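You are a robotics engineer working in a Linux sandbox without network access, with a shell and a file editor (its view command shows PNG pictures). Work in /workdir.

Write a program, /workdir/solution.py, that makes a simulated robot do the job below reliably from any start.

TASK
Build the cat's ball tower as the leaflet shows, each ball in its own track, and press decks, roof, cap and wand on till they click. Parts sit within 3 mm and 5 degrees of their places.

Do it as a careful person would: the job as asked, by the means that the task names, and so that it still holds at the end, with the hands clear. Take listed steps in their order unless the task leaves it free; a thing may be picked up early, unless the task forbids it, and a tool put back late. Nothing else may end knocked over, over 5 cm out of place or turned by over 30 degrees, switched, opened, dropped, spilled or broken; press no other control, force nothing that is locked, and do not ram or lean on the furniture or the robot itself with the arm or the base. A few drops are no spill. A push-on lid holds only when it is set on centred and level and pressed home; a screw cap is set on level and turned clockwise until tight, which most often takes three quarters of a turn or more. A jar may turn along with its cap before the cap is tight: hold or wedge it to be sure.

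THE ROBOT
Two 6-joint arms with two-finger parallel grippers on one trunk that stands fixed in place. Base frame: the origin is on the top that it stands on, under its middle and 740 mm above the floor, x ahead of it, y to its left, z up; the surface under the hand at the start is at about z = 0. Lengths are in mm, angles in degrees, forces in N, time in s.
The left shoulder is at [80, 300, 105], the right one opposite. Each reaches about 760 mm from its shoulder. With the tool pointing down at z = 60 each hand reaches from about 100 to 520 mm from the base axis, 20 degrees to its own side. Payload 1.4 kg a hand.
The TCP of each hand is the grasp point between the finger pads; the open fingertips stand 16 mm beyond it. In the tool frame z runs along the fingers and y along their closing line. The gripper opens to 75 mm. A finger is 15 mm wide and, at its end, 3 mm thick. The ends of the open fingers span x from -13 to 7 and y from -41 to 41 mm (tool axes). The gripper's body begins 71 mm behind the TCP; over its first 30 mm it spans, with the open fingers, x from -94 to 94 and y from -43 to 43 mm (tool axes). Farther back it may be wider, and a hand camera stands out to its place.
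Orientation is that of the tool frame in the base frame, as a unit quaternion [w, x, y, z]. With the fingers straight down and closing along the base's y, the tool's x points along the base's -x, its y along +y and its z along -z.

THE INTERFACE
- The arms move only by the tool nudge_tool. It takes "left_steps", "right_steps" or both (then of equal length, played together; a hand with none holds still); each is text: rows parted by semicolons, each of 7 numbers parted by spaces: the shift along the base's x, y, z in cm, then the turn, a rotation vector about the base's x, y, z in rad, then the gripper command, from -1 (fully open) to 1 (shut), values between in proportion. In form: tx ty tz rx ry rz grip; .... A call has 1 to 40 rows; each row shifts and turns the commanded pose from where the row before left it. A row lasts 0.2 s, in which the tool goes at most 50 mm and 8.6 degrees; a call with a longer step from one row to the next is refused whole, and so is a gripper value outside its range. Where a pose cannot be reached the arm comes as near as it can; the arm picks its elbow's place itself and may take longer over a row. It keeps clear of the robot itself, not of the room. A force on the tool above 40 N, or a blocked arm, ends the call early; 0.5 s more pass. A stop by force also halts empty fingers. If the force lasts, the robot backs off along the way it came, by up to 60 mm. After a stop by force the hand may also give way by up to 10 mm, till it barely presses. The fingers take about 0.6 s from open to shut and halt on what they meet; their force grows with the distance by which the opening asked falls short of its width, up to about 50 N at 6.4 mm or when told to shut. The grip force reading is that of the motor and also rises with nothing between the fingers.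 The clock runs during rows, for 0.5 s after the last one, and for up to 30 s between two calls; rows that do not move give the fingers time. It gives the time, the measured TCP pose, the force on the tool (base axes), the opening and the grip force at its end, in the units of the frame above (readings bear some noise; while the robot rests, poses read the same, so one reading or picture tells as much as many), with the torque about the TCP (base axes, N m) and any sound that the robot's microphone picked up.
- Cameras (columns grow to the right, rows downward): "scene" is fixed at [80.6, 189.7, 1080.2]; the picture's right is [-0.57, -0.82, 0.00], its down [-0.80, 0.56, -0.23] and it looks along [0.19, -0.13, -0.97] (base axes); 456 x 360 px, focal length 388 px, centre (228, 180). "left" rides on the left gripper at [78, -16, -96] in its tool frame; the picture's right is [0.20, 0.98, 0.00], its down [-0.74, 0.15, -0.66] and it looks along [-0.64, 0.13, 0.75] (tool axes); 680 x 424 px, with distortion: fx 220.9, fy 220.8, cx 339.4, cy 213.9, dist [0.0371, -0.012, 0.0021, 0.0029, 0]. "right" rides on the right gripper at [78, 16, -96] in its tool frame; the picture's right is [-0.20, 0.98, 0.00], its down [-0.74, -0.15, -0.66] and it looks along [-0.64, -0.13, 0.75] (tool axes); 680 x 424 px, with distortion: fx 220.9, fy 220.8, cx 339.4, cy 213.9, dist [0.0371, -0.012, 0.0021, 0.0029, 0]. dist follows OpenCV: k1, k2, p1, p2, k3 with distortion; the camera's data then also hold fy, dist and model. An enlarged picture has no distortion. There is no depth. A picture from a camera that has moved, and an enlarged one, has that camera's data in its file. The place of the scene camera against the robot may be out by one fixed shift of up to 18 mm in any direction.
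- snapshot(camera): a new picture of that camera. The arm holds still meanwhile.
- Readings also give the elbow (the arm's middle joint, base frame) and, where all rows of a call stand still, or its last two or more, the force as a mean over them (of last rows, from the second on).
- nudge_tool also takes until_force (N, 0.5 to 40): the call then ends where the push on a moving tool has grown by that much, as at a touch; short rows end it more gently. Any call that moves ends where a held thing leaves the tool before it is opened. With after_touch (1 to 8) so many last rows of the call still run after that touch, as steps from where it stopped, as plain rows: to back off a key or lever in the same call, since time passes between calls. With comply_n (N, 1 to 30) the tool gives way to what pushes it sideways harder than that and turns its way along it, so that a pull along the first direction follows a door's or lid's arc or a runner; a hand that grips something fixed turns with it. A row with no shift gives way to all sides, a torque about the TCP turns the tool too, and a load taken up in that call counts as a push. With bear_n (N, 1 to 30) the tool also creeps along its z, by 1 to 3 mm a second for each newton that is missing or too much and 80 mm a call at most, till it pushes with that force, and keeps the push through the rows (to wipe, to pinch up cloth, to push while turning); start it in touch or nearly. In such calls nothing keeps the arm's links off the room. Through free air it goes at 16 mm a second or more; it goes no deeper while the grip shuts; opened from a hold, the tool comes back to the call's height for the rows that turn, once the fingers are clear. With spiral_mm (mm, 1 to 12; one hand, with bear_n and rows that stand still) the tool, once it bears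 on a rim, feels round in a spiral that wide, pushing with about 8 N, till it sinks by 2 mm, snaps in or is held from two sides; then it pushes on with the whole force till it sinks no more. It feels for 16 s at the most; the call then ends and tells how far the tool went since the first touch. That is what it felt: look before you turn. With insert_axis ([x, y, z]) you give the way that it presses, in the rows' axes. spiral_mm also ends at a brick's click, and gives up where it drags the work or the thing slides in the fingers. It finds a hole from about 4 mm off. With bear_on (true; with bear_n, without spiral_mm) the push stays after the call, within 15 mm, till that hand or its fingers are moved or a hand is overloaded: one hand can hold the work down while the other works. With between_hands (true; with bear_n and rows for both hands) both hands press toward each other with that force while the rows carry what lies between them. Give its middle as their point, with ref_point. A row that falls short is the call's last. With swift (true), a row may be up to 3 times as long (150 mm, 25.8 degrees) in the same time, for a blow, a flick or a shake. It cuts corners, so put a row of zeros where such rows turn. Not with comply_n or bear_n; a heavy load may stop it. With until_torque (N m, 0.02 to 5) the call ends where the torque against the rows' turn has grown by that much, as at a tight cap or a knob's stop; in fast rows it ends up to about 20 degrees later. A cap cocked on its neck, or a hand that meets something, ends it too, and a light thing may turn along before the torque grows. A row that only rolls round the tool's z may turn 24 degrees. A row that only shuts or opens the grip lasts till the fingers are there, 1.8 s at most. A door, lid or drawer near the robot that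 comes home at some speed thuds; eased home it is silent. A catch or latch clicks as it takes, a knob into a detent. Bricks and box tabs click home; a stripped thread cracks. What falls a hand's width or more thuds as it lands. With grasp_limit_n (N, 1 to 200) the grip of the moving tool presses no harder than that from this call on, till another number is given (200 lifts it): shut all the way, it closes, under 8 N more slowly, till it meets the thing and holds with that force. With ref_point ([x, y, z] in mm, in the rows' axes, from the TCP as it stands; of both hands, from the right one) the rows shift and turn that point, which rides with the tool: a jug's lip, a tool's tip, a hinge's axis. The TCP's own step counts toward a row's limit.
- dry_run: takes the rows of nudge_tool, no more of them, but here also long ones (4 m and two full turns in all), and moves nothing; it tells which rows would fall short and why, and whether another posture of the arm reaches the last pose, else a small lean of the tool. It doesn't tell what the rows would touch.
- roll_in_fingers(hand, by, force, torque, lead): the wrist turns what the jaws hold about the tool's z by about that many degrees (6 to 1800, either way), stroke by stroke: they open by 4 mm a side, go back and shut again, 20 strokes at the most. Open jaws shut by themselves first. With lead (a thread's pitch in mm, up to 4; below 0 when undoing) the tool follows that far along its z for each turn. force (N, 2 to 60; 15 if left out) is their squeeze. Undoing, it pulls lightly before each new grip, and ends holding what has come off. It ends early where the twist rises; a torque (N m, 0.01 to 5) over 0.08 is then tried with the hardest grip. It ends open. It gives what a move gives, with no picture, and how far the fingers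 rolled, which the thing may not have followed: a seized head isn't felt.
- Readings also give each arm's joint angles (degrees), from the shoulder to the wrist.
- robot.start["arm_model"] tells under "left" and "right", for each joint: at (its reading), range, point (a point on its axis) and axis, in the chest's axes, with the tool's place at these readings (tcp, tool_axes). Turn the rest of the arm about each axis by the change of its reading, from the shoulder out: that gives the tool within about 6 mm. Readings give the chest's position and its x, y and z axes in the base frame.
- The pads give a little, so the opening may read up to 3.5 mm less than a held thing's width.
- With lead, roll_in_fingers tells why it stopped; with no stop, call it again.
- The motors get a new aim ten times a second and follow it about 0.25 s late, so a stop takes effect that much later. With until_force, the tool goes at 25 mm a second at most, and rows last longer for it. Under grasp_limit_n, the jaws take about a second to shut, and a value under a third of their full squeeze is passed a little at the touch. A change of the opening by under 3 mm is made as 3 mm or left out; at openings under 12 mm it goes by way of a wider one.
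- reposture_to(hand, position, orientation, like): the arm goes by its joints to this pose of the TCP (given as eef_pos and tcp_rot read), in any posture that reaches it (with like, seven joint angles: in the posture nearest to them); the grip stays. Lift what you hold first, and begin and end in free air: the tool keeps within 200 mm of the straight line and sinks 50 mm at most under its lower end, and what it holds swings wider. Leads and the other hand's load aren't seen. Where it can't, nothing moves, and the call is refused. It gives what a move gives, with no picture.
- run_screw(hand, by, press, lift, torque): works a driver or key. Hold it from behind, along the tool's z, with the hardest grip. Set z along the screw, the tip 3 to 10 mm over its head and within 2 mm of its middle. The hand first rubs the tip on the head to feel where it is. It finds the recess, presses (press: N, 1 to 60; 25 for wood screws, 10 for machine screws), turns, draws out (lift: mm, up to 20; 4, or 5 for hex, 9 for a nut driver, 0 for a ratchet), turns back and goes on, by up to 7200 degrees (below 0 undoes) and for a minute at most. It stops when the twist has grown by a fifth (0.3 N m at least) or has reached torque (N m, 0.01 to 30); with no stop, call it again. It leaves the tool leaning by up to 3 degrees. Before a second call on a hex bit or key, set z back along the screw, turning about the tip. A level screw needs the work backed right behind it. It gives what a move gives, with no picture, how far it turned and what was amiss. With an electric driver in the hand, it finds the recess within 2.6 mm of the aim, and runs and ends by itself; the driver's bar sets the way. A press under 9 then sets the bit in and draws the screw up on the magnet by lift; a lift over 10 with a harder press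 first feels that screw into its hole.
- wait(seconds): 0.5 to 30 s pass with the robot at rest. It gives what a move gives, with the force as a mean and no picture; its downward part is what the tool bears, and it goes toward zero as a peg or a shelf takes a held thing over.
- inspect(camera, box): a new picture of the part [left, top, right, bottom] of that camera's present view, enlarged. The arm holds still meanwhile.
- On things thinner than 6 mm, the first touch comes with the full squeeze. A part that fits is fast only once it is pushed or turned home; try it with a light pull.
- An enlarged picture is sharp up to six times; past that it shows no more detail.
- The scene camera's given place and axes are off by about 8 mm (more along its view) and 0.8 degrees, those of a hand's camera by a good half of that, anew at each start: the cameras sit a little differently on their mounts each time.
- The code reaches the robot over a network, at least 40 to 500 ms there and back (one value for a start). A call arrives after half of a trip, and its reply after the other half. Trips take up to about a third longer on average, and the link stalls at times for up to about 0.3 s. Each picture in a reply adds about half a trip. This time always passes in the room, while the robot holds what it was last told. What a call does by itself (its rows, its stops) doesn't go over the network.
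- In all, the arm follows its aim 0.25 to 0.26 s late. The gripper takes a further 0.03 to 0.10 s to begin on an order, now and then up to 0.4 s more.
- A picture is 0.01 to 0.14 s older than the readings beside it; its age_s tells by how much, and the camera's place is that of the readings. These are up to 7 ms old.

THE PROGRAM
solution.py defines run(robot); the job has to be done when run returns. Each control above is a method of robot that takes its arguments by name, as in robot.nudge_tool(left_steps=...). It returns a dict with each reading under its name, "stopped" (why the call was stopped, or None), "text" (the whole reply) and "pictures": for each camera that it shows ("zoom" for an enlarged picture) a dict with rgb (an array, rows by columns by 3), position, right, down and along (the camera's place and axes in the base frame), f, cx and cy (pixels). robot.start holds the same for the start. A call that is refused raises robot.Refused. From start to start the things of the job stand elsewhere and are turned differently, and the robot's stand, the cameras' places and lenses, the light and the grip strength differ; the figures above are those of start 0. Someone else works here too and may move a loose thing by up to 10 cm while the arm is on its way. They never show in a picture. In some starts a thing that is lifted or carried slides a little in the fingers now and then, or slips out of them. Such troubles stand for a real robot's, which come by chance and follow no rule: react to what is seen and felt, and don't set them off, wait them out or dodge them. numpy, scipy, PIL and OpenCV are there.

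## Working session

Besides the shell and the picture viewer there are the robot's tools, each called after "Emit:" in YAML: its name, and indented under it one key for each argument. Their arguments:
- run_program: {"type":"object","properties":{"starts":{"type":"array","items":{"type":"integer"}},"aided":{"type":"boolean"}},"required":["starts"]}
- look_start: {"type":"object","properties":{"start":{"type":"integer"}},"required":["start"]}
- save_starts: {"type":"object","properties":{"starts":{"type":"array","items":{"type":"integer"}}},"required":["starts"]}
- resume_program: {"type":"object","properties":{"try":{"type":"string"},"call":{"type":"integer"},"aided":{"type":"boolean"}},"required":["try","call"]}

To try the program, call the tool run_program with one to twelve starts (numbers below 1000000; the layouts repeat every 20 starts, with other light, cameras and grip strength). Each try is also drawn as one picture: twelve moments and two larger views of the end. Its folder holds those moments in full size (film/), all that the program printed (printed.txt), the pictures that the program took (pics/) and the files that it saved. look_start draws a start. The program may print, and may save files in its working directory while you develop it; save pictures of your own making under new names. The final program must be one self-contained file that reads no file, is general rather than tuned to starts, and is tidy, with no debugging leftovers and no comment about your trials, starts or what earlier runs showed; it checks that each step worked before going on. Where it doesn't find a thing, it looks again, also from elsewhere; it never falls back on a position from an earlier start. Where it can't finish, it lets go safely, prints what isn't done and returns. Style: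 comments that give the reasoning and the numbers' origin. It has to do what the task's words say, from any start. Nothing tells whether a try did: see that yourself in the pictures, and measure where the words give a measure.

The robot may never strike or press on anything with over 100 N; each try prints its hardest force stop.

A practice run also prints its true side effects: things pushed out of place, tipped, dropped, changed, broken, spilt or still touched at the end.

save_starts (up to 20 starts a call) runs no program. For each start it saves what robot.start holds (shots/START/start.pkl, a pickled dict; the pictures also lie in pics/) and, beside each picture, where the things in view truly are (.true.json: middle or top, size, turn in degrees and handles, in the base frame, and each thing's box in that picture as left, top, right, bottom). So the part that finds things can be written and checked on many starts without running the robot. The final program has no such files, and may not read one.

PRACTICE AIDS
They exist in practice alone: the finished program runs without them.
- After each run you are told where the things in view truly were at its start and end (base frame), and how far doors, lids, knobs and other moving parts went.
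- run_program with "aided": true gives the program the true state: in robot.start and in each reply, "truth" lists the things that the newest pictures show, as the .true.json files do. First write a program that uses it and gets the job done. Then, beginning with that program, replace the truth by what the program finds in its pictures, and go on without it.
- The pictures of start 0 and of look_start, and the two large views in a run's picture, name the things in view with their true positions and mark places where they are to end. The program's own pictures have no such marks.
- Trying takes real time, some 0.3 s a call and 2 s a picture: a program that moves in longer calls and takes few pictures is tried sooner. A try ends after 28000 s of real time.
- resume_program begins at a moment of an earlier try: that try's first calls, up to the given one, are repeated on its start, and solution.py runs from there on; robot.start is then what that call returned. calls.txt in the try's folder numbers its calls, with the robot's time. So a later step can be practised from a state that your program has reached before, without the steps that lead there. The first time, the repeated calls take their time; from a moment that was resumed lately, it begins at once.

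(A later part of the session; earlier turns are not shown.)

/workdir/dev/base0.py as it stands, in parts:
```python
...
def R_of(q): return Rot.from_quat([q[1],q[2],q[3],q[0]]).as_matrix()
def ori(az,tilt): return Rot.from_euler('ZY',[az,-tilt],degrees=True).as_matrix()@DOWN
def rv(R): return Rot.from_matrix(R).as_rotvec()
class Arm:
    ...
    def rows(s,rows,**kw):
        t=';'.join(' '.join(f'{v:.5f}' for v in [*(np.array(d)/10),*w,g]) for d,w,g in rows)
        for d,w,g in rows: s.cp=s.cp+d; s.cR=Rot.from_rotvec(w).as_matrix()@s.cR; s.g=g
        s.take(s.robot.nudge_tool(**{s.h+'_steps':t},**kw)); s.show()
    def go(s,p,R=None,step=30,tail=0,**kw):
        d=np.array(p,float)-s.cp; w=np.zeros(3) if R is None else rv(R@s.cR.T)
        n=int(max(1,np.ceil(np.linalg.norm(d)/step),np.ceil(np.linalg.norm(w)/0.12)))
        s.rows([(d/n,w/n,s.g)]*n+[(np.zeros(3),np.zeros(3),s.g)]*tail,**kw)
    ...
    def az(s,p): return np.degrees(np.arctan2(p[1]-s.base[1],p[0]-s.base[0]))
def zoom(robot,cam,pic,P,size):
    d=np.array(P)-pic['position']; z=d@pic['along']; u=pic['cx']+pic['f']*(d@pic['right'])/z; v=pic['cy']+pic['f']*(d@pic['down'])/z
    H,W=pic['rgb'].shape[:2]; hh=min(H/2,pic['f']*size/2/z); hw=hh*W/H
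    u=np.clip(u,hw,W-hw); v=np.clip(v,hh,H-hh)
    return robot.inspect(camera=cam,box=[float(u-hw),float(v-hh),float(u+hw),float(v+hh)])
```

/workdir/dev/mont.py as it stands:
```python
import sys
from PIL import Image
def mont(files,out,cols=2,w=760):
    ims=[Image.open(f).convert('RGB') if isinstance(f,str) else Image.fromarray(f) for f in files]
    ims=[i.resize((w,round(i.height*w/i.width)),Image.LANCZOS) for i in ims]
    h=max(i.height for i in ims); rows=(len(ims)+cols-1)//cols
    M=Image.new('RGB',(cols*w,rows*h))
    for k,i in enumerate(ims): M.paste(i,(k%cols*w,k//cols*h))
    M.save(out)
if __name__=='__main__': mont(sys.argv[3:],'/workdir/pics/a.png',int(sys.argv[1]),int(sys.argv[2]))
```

View /workdir/pics/a.png

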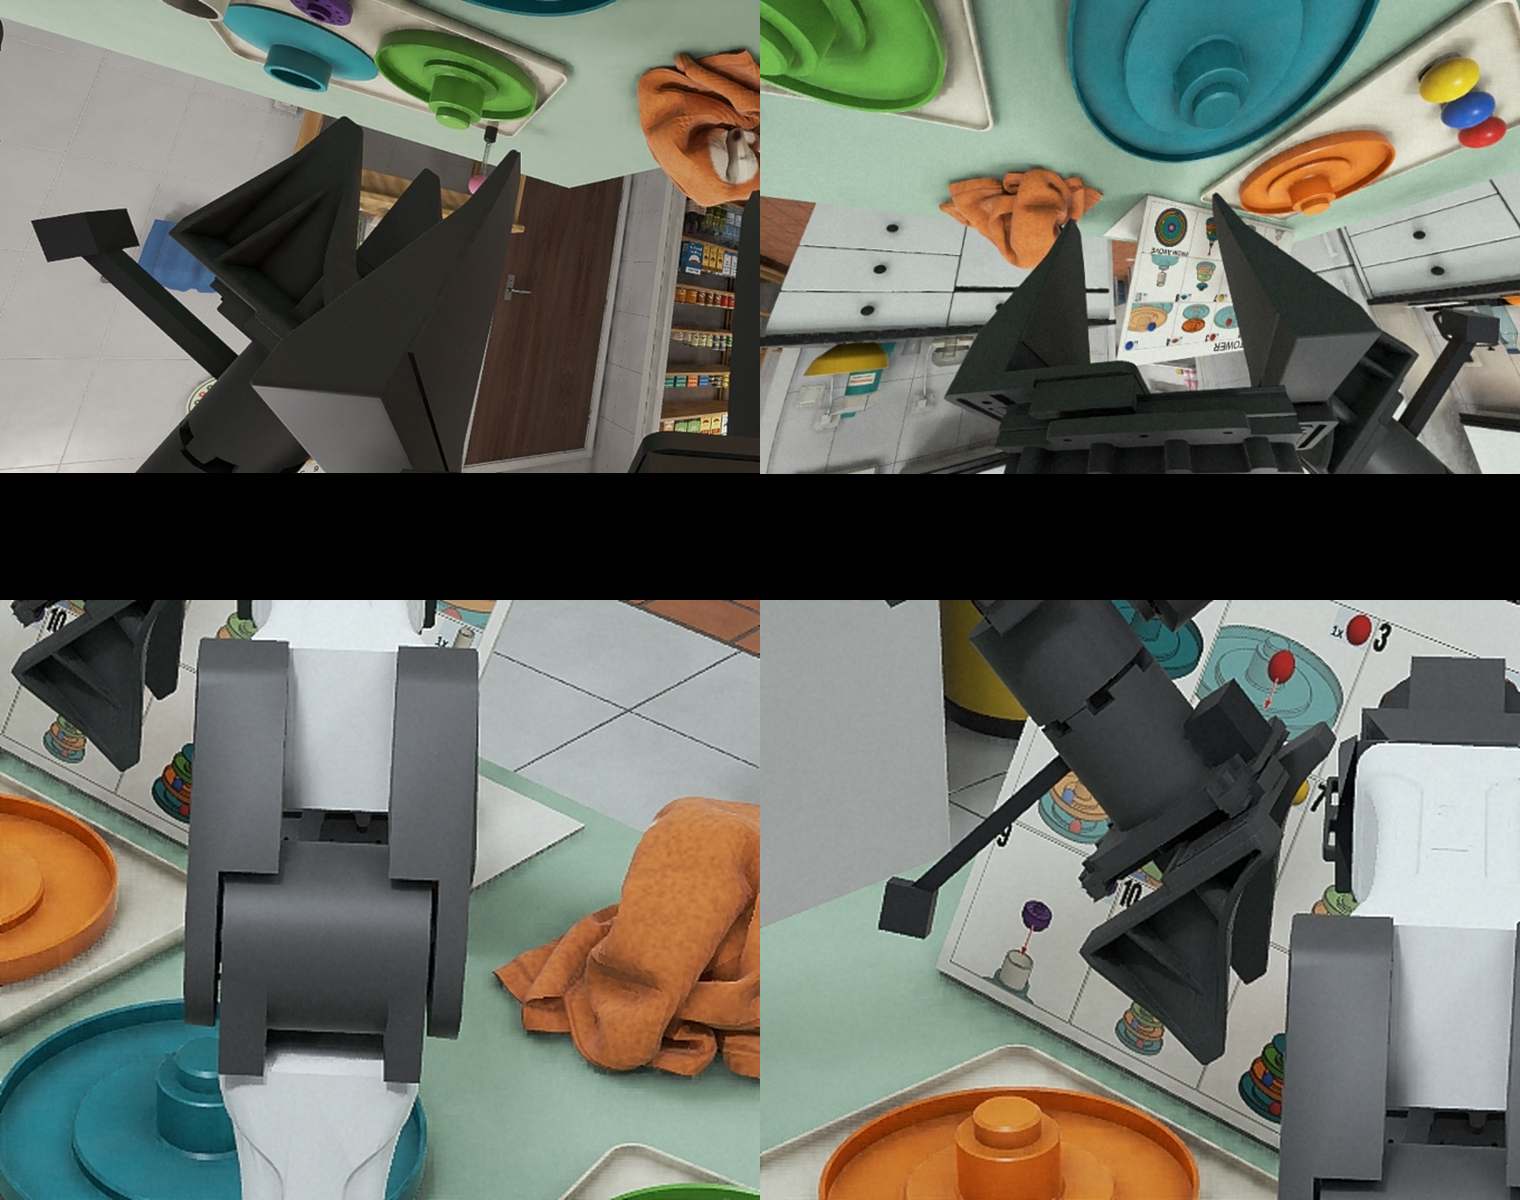

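```bash
cd /workdir
cat dev/base0.py - > solution.py <<'E'
def run(robot):
    L,R=Arm(robot,'left'),Arm(robot,'right')
    Arm.show0=Arm.show; Arm.show=lambda s,tag='':None
    T={}
    for t in robot.start['truth']: T.setdefault(t['name'],np.array(t['centre']))
    log=[]
    def look(A,name,size,hover,tilt,back=0,daz=0):
        P=T[name]; az=A.az(P)+daz; u=np.array([np.cos(np.radians(az)),np.sin(np.radians(az)),0])
        A.go(P+[0,0,hover]-u*back,ori(az,tilt),tail=1)
        r=robot.snapshot(camera=A.h); z=zoom(robot,A.h,r['pictures'][A.h],P,size)
        log.append((name,A.h,A.r,r['pictures'][A.h],z['pictures']['zoom']))
    R.go(R.cp+[-20,0,25]); L.go(L.cp+[-20,0,25])
    look(R,'narrow deck',200,130,20,20)
    look(R,'narrow deck',130,75,40,80)
    look(R,'tower roof',150,100,25,0)
    look(R,'tower roof',100,70,40,40)
    look(R,'vented cap',70,80,25,0)
    look(R,'vented cap',60,70,45,40)
    look(R,'catnip pot',90,80,20,0)
    look(R,'catnip pot',80,60,35,20)
    R.go([380,-330,150],ori(0,30))
    look(R,'teaser wand',170,80,30,50)
    look(R,'teaser wand',150,35,35,60)
    R.go([380,-330,150],ori(0,30))
    look(R,'ball tower foot',260,140,20,30)
    look(R,'ball tower foot',170,70,40,110)
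    R.go([330,-260,170],ori(0,30))
    look(L,'wide deck',230,130,20,30)
    look(L,'wide deck',150,70,40,100)
    look(L,'track ball',70,70,25,0)
    pickle.dump((T,log),open('log.pkl','wb'))
    L.go([330,200,170],ori(-20,30))
    rng=np.random.default_rng(0)
    for amp,dec in((0,0),(10,.75),(14,.8)):
        errs=[]
        for k in range(6):
            R.go(np.array([330,-60,170])+rng.normal(size=3)*15,ori(42,30)); R.go([330,-60,170])
            if amp:
                u=np.array([.9,0,1.0]); w=np.array([0.02,0.02,0.02])/10
                offs=[0]+[amp*(-dec)**i for i in range(7)]+[0]
                R.rows([(u*(b-a)/1.4,w*(b-a),-1) for a,b in zip(offs,offs[1:])])
            errs.append(np.r_[R.p-R.cp,np.degrees(rv(R.R@R.cR.T))])
        print(amp,np.mean(errs,0),np.std(errs,0))
E
```

```text
(no output)
```

Emit:
run_program:
  starts: [7]
  aided: true

```text
start 7: the program ran to its end; ended at 99 s after 99 calls; force stops 0; side effects: none; picture: runs/005_start7/film.png
truly, at the start (base frame, mm): ball tower foot middle [320.0, -38.0, 30.0], turned -94.0 degrees; track ball middle [232.0, 290.0, 22.0], turned -90.0 degrees; track ball middle [232.0, 220.0, 22.0], turned -90.0 degrees; track ball middle [232.0, 150.0, 22.0], turned -90.0 degrees; catnip pot middle [231.0, -236.0, 28.0], turned -88.0 degrees; wide deck middle [385.0, 220.0, 33.0], turned -90.0 degrees; narrow deck middle [421.0, -296.0, 33.0], turned -88.0 degrees; tower roof middle [277.0, -363.0, 24.0], turned -88.0 degrees; vented cap middle [303.0, -234.0, 16.0], turned -88.0 degrees; teaser wand middle [478.0, -403.0, 59.0], turned -88.0 degrees; parts tray middle [356.0, -318.0, 9.0], turned -88.0 degrees; parts tray middle [340.0, 220.0, 7.0], turned -90.0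 degrees; leaflet middle [623.0, 262.0, 133.0], turned -89.0 degrees; orange t-shirt middle [623.0, -141.0, 32.0], its own corners (two of the hem, then the upper outer ends) [[544.0, -145.0, 1.0], [616.0, -137.0, 1.0], [672.0, -239.0, 1.0], [568.0, -64.0, 1.0]], the middle of its top edge [707.0, -164.0, 5.0], 21% lying open
truly, at the end (base frame, mm): ball tower foot middle [320.0, -38.0, 30.0], turned -94.0 degrees; track ball middle [232.0, 290.0, 22.0], turned -90.0 degrees; track ball middle [232.0, 220.0, 22.0], turned -90.0 degrees; track ball middle [232.0, 150.0, 22.0], turned -90.0 degrees; wide deck middle [385.0, 220.0, 33.0], turned -90.0 degrees; narrow deck middle [421.0, -296.0, 33.0], turned -88.0 degrees; tower roof middle [277.0, -363.0, 24.0], turned -88.0 degrees; teaser wand middle [478.0, -403.0, 59.0], turned -88.0 degrees; parts tray middle [340.0, 220.0, 7.0], turned -90.0 degrees; leaflet middle [623.0, 262.0, 133.0], turned -89.0 degrees; parts tray middle [356.0, -318.0, 9.0], turned -88.0 degrees; orange t-shirt middle [623.0, -141.0, 32.0], its own corners (two of the hem, then the upper outer ends) [[544.0, -145.0, 1.0], [616.0, -137.0, 1.0], [672.0, -239.0, 1.0], [568.0, -64.0, 1.0]], the middle of its top edge [707.0, -164.0, 5.0], 21% lying open
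0 [19.2 -2.5 17.7 -5.8  6.5 -0.2] [2.8 2.5 3.3 0.5 0.4 0.4]
10 [19.2 -2.5 10.6 -6.7  7.8  0.3] [0.5 0.5 2.4 0.3 0.3 0.2]
14 [19.1 -2.2 11.1 -6.6  7.7  0.4] [0.7 0.4 1.1 0.1 0.2 0.1]
```

```bash
cd /workdir/runs/005*/; ls . ; cd pics; python3 /workdir/dev/mont.py 3 640 $(ls *zoom.png)
```

```text
calls.txt
film
film.png
log.pkl
pics
printed.txt
solution.py
```

View /workdir/pics/a.png

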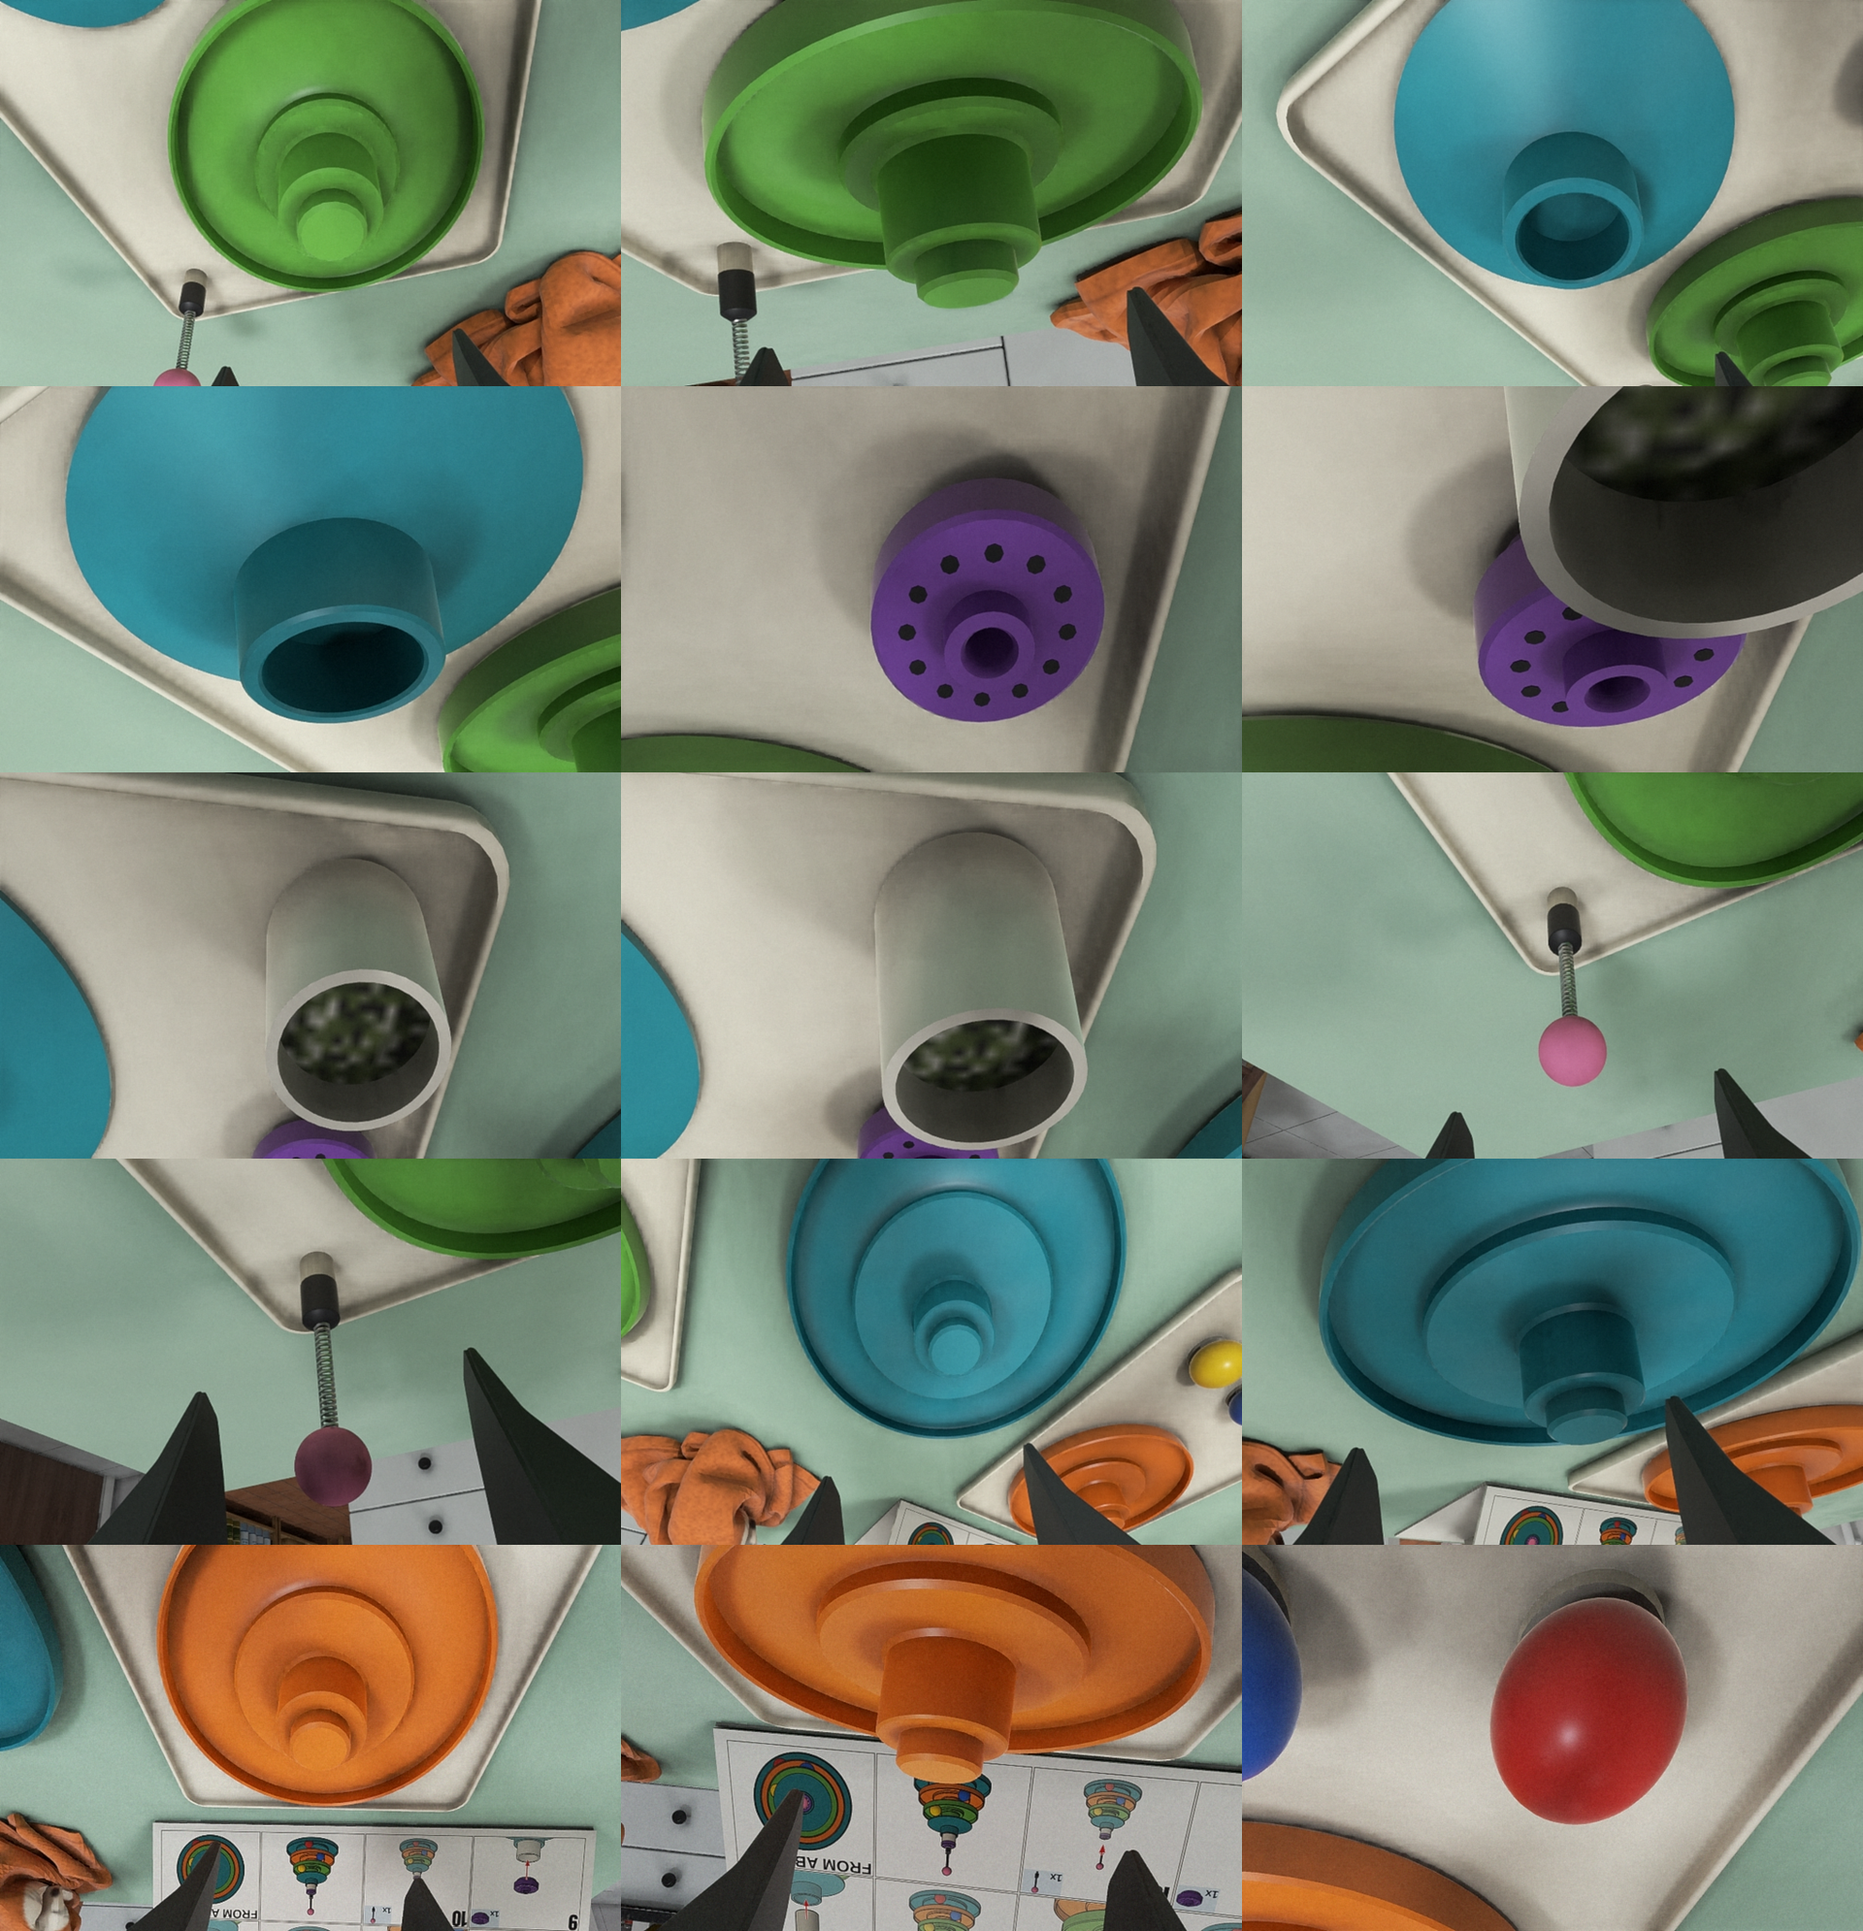

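```bash
cd /workdir
python3 - <<'E'
import pickle,json,cv2,numpy as np
from collections import defaultdict
S=defaultdict(list)
def proj(p,P):
    d=np.array(P)-p['position']; z=d@p['along']; return p['cx']+p['f']*(d@p['right'])/z, p['cy']+p['f']*(d@p['down'])/z
for i in range(20):
    s=pickle.load(open(f'shots/{i}/start.pkl','rb'))
    for c in ['scene','left','right']:
        p=s['pictures'][c]; hsv=cv2.cvtColor(cv2.GaussianBlur(p['rgb'],(3,3),0).astype(np.float32)/255,cv2.COLOR_RGB2HSV)
        for t in json.load(open(f'shots/{i}/pics/000_{c}.true.json'))['things']:
            if 'box' not in t: continue
            l,tp,r,b=np.clip(t['box'],0,2000); 
            x=hsv[tp:b,l:r].reshape(-1,3)
            x=x[(x[:,1]>.3)&(x[:,2]>.15)]
            rng={'ball tower foot':(170,215),'tower roof':(170,215),'wide deck':(5,45),'narrow deck':(70,130),'vented cap':(245,300),'teaser wand':(310,355),'orange t-shirt':(5,45)}.get(t['name'])
            items=[(t['name'],rng)] if rng else [('red',(345,372)),('blue',(208,245)),('yellow',(40,65))] if 'ball' in t['name'] else []
            for n,(a,b) in items:
                h=(x[:,0]-a)%360+a; y=np.c_[h,x[:,1:]][h<b]
                if len(y)>25: S[n].append(np.percentile(y,[10,50,90],axis=0).T.ravel())
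        if c!='scene':
            x=hsv.reshape(-1,3); y=x[(x[:,0]>90)&(x[:,0]<175)&(x[:,1]<.45)&(x[:,1]>.1)&(x[:,2]>.35)]
            S['table'].append(np.percentile(y,[10,50,90],axis=0).T.ravel())
            y=hsv[300:330,430:470].reshape(-1,3) if c=='right' else hsv[300:330,210:240].reshape(-1,3)
            S['finger'].append(np.percentile(y,[10,50,90],axis=0).T.ravel())
np.set_printoptions(precision=2,suppress=True,linewidth=200)
for n,v in S.items():
    v=np.array(v); print(n,len(v),'\n  min',v.min(0),'\n  max',v.max(0))
E
```

```text
ball tower foot 55 
  min [170.32 170.91 172.5    0.35   0.49   0.51   0.2    0.24   0.27] 
  max [189.09 191.67 193.09   0.6    0.67   0.78   0.46   0.6    0.67]
blue 19 
  min [218.22 219.8  220.51   0.34   0.54   0.63   0.31   0.48   0.58] 
  max [222.48 223.72 227.36   0.44   0.68   0.73   0.56   0.65   0.77]
yellow 18 
  min [41.59 45.07 48.01  0.34  0.59  0.71  0.43  0.64  0.72] 
  max [51.46 55.85 57.93  0.5   0.75  0.82  0.71  0.81  0.87]
wide deck 40 
  min [19.54 21.89 23.14  0.46  0.77  0.82  0.33  0.58  0.65] 
  max [23.75 26.21 30.5   0.74  0.83  0.94  0.66  0.93  1.  ]
narrow deck 40 
  min [77.87 88.04 89.61  0.32  0.43  0.55  0.22  0.27  0.37] 
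  max [102.   103.81 106.29   0.55   0.64   0.74   0.47   0.63   0.73]
tower roof 39 
  min [171.04 172.38 173.33   0.35   0.49   0.57   0.22   0.37   0.46] 
  max [190.17 191.86 193.15   0.63   0.69   0.77   0.49   0.64   0.72]
vented cap 35 
  min [266.44 268.1  270.     0.34   0.42   0.47   0.2    0.32   0.36] 
  max [296.57 298.38 298.85   0.47   0.54   0.59   0.53   0.69   0.74]
orange t-shirt 50 
  min [17.14 19.5  21.77  0.35  0.53  0.66  0.2   0.37  0.62] 
  max [22.5  27.   31.13  0.59  0.72  0.84  0.53  0.81  0.89]
red 22 
  min [361.76 362.95 366.79   0.33   0.48   0.59   0.35   0.53   0.61] 
  max [365.62 367.11 370.67   0.66   0.8    0.82   0.69   0.74   0.85]
table 40 
  min [90.   90.86 93.53  0.1   0.11  0.14  0.4   0.49  0.58] 
  max [152.9  161.33 173.23   0.17   0.35   0.43   0.69   0.8    0.84]
finger 40 
  min [ 0.   30.   34.29  0.    0.03  0.05  0.11  0.15  0.17] 
  max [132.   220.   260.     0.23   0.26   0.68   0.22   0.25   0.8 ]
teaser wand 17 
  min [325.54 328.75 333.83   0.3    0.32   0.33   0.29   0.44   0.52] 
  max [342.61 348.   352.59   0.41   0.46   0.49   0.71   0.82   0.93]
```

```bash
cd /workdir; cat > dev/wb.py <<'E'
import pickle,json,cv2,numpy as np
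def gains(p):
    rgb=cv2.blur(p['rgb'],(5,5))[::3,::3].astype(np.float32)+1
    v,u=np.mgrid[0:p['rgb'].shape[0]:3,0:p['rgb'].shape[1]:3]
    d=p['along']+((u-p['cx'])/p['f'])[...,None]*p['right']+((v-p['cy'])/p['f'])[...,None]*p['down']
    t=-p['position'][2]/np.minimum(d[...,2],-1e-6); X=p['position']+t[...,None]*d
    ok=(X[...,0]>0)&(X[...,0]<700)&(abs(X[...,1])<650)&(rgb[...,1]>80)&(rgb.min(2)>.55*rgb.max(2))&(rgb.max(2)<250)
    c=np.log(rgb[ok][:,[0,2]]/rgb[ok][:,1:2])
    g=c[:,0]<np.percentile(c[:,0],25)
    m=np.median(c[g],0)
    for _ in range(5): m=np.median(c[np.linalg.norm(c-m,axis=1)<.06],0)
    return m,c
if __name__=='__main__':
    np.set_printoptions(precision=2,suppress=True,linewidth=200)
    ims=[]
    for i in range(20):
        s=pickle.load(open(f'shots/{i}/start.pkl','rb')); o=[]
        for c in ['scene','left','right']:
            p=s['pictures'][c]; m,cc=gains(p); o+=[m,round(np.mean(np.linalg.norm(cc-m,axis=1)<.06),2)]
            g=np.exp([-.2-m[0],0,-.15-m[1]])
            if c!='scene': ims.append(np.clip(p['rgb']*g,0,255).astype(np.uint8))
        print(i,*o)
    import sys; sys.path.insert(0,'dev'); from mont import mont
    mont(ims,'pics/a.png',6,300)
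    T,log=pickle.load(open('runs/005_start7/log.pkl','rb'))
    print([gains(l[3])[0] for l in log])
E
python3 dev/wb.py
```

```text
0 [-0.11 -0.09] 0.59 [-0.09 -0.13] 0.55 [-0.1  -0.08] 0.66
1 [-0.14 -0.13] 0.59 [-0.12 -0.17] 0.6 [-0.11 -0.12] 0.56
2 [-0.08 -0.17] 0.65 [-0.1  -0.19] 0.58 [-0.05 -0.15] 0.49
3 [-0.11 -0.13] 0.57 [-0.17 -0.11] 0.55 [-0.13 -0.09] 0.46
4 [-0.18 -0.11] 0.64 [-0.13 -0.2 ] 0.58 [-0.09 -0.13] 0.62
5 [-0.17 -0.09] 0.67 [-0.13 -0.15] 0.68 [-0.15 -0.11] 0.7
6 [-0.11 -0.11] 0.64 [-0.15 -0.09] 0.57 [-0.16 -0.06] 0.67
7 [-0.12 -0.11] 0.6 [-0.16 -0.1 ] 0.61 [-0.15 -0.11] 0.71
8 [-0.11 -0.16] 0.68 [-0.11 -0.2 ] 0.55 [-0.09 -0.15] 0.66
9 [-0.13 -0.1 ] 0.61 [-0.12 -0.12] 0.53 [-0.06 -0.13] 0.49
10 [-0.14 -0.11] 0.65 [-0.16 -0.1 ] 0.59 [-0.11 -0.11] 0.68
11 [-0.1  -0.14] 0.58 [-0.13 -0.13] 0.6 [-0.05 -0.12] 0.57
12 [-0.17 -0.09] 0.66 [-0.22 -0.08] 0.6 [-0.16 -0.1 ] 0.67
13 [-0.17 -0.1 ] 0.54 [-0.11 -0.09] 0.56 [-0.11 -0.1 ] 0.49
14 [-0.15 -0.1 ] 0.59 [-0.1  -0.15] 0.47 [-0.11 -0.14] 0.77
15 [-0.14 -0.09] 0.53 [-0.1  -0.13] 0.61 [-0.11 -0.1 ] 0.69
16 [-0.1  -0.15] 0.63 [-0.1  -0.16] 0.53 [-0.12 -0.19] 0.84
17 [-0.17 -0.06] 0.61 [-0.15 -0.08] 0.56 [-0.12 -0.1 ] 0.59
18 [-0.11 -0.16] 0.59 [-0.09 -0.19] 0.49 [-0.01 -0.22] 0.73
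19 [-0.11 -0.11] 0.65 [-0.11 -0.13] 0.57 [-0.08 -0.13] 0.61
[array([-0.15, -0.11], dtype=float32), array([-0.14, -0.1 ], dtype=float32), array([-0.14, -0.1 ], dtype=float32), array([-0.14, -0.1 ], dtype=float32), array([-0.14, -0.1 ], dtype=float32), array([-0.13, -0.1 ], dtype=float32), array([-0.15, -0.1 ], dtype=float32), array([-0.15, -0.11], dtype=float32), array([-0.15, -0.11], dtype=float32), array([-0.15, -0.1 ], dtype=float32), array([-0.15, -0.11], dtype=float32), array([-0.15, -0.11], dtype=float32), array([-0.16, -0.09], dtype=float32), array([-0.16, -0.1 ], dtype=float32), array([-0.16, -0.1 ], dtype=float32)]
```

View /workdir/pics/a.png

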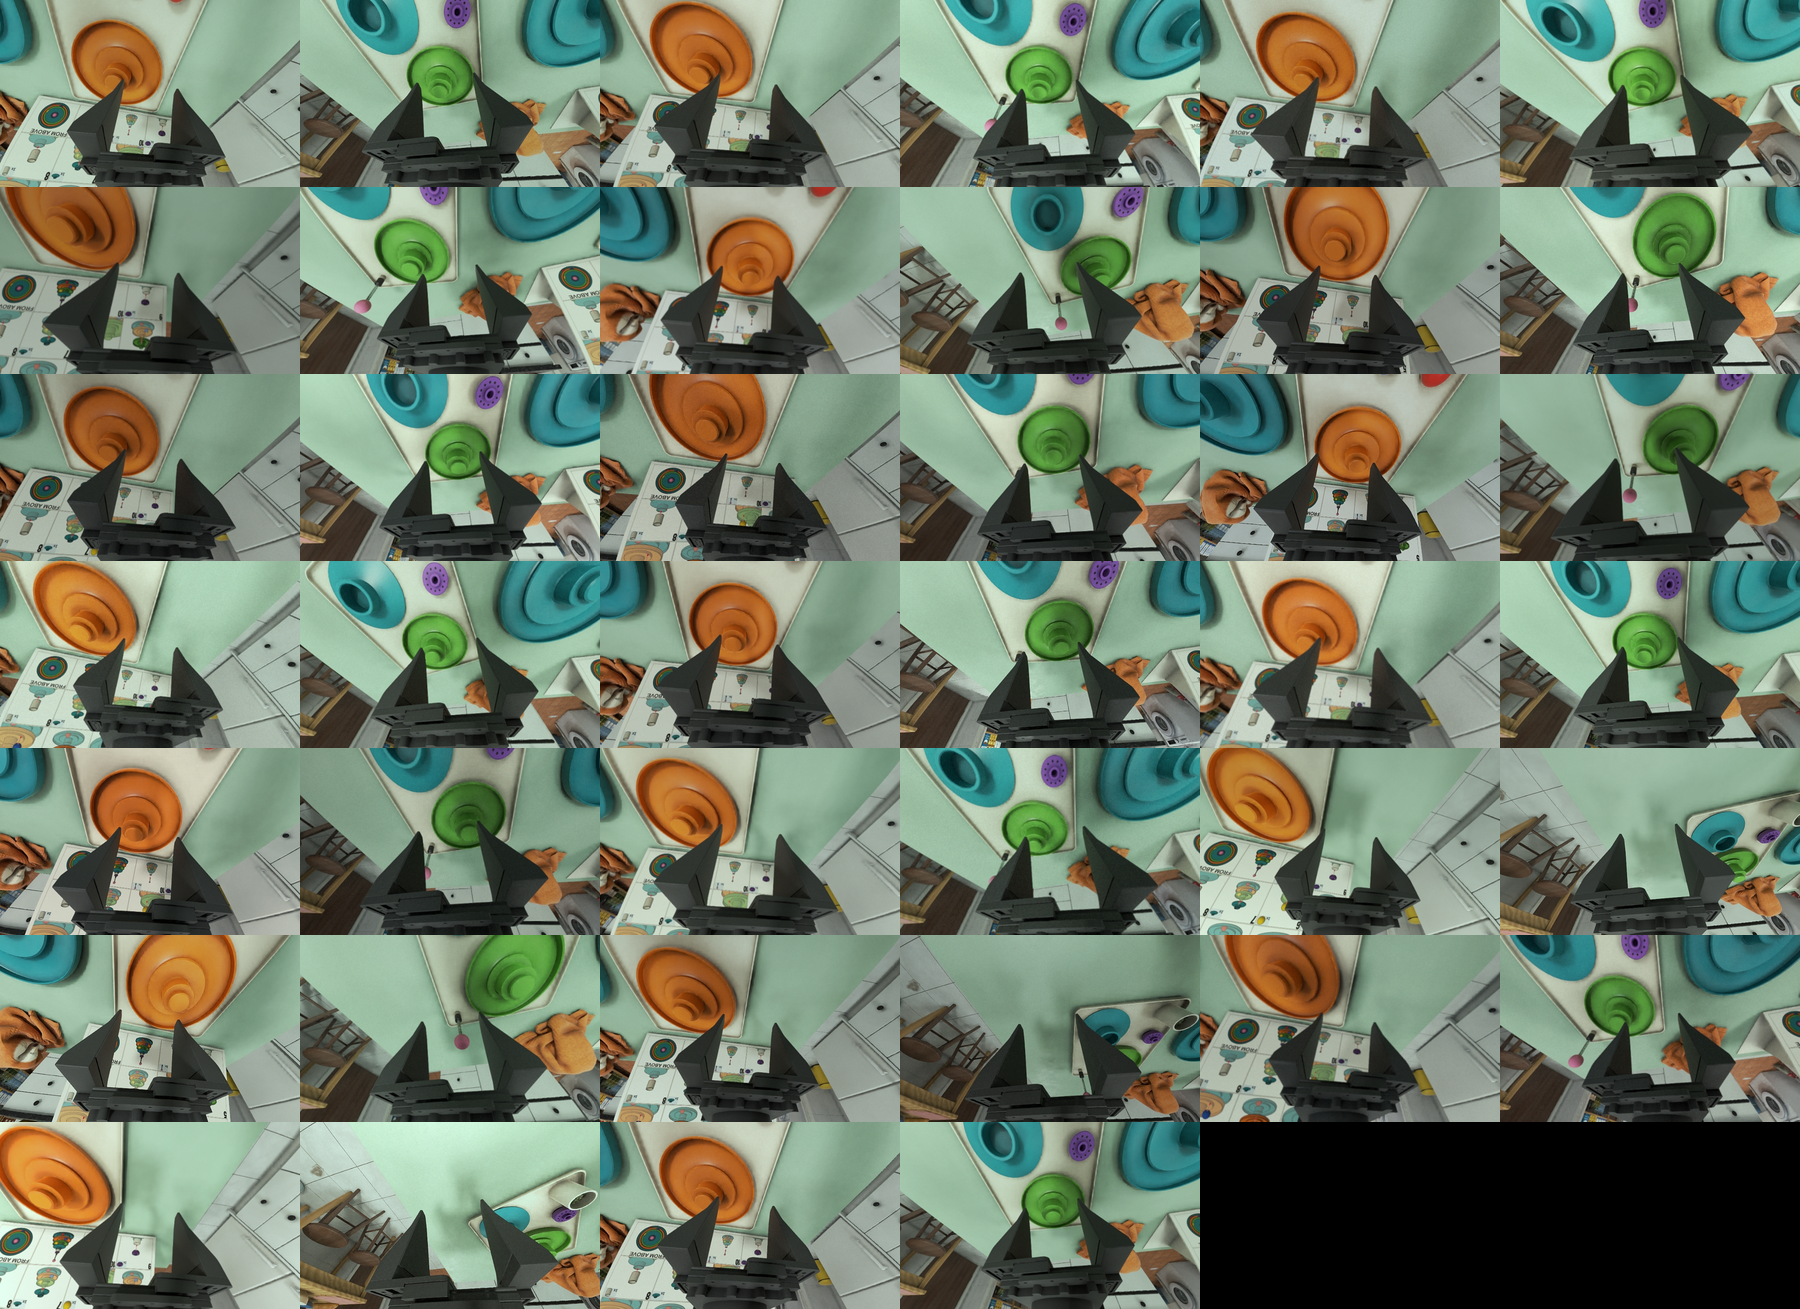

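```bash
cd /workdir; python3 - <<'E'
import pickle,numpy as np,sys,cv2
sys.path.insert(0,'dev'); from base0 import *
from mont import mont
ims=[]
for i in range(20):
    s=pickle.load(open(f'shots/{i}/start.pkl','rb')); o=[]
    for h in('left','right'):
        p=s['pictures'][h]; R=R_of(s[h+'_tcp_rot']); t=np.array(s[h+'_eef_pos'])
        o+=[R.T@(p['position']-t),np.round(100*R.T@p['along']),p['f']]
        if i<6:
            im=cv2.resize(p['rgb'],None,fx=3,fy=3,interpolation=cv2.INTER_CUBIC)
            for y in(-37.5,37.5):
                for x,z in((7,16),(-13,16),(-3,16),(0,0)):
                    d=t+R@[x,y,z]-p['position']; c=np.array([d@p['right'],d@p['down'],d@p['along']])
                    uv=cv2.projectPoints(c[None],np.zeros(3),np.zeros(3),np.array([[p['f'],0,p['cx']],[0,p['fy'],p['cy']],[0,0,1]]),np.array(p['dist']))[0].ravel()
                    cv2.circle(im,tuple(int(v) for v in uv*3),3,(255,0,0),-1)
            ims.append(im[400:900,650:1400])
    if i<10: print(i,*o,p['dist'],p['cx'],p['cy'])
mont(ims,'pics/a.png',4,450)
E
```

```text
0 [ 78.6 -15.6 -96.8] [-64.  13.  76.] 220.9 [ 78.2  17.5 -96.5] [-64. -13.  75.] 220.9 [ 0. -0.  0.  0.  0.] 339.4 213.9
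1 [ 77.1 -16.2 -96.9] [-64.  13.  75.] 220.9 [ 76.7  15.  -96.8] [-64. -13.  75.] 220.9 [ 0. -0.  0.  0.  0.] 339.4 213.9
2 [ 77.6 -15.9 -97. ] [-64.  13.  75.] 220.9 [ 77.3  15.  -96.4] [-64. -13.  75.] 220.9 [ 0. -0.  0.  0.  0.] 339.4 213.9
3 [ 78.8 -15.6 -96.9] [-64.  13.  75.] 220.9 [ 78.6  17.8 -96.8] [-64. -13.  75.] 220.9 [ 0. -0.  0.  0.  0.] 339.4 213.9
4 [ 78.7 -15.  -96.9] [-64.  13.  75.] 220.9 [ 77.6  17.7 -96.5] [-64. -13.  75.] 220.9 [ 0. -0.  0.  0.  0.] 339.4 213.9
5 [ 79.1 -16.4 -96.8] [-64.  13.  75.] 220.9 [ 79.5  17.  -96.8] [-64. -13.  75.] 220.9 [ 0. -0.  0.  0.  0.] 339.4 213.9
6 [ 78.4 -15.2 -96.8] [-64.  13.  76.] 220.9 [ 77.6  17.6 -96.3] [-64. -13.  75.] 220.9 [ 0. -0.  0.  0.  0.] 339.4 213.9
7 [ 78.9 -15.  -96.9] [-64.  13.  75.] 220.9 [ 77.7  18.1 -96.8] [-64. -13.  75.] 220.9 [ 0. -0.  0.  0.  0.] 339.4 213.9
8 [ 78.1 -15.4 -96.9] [-64.  13.  75.] 220.9 [ 76.8  16.9 -96.5] [-64. -13.  75.] 220.9 [ 0. -0.  0.  0.  0.] 339.4 213.9
9 [ 78.2 -15.2 -96.8] [-64.  13.  76.] 220.9 [ 77.7  17.5 -96.9] [-64. -13.  76.] 220.9 [ 0. -0.  0.  0.  0.] 339.4 213.9
```

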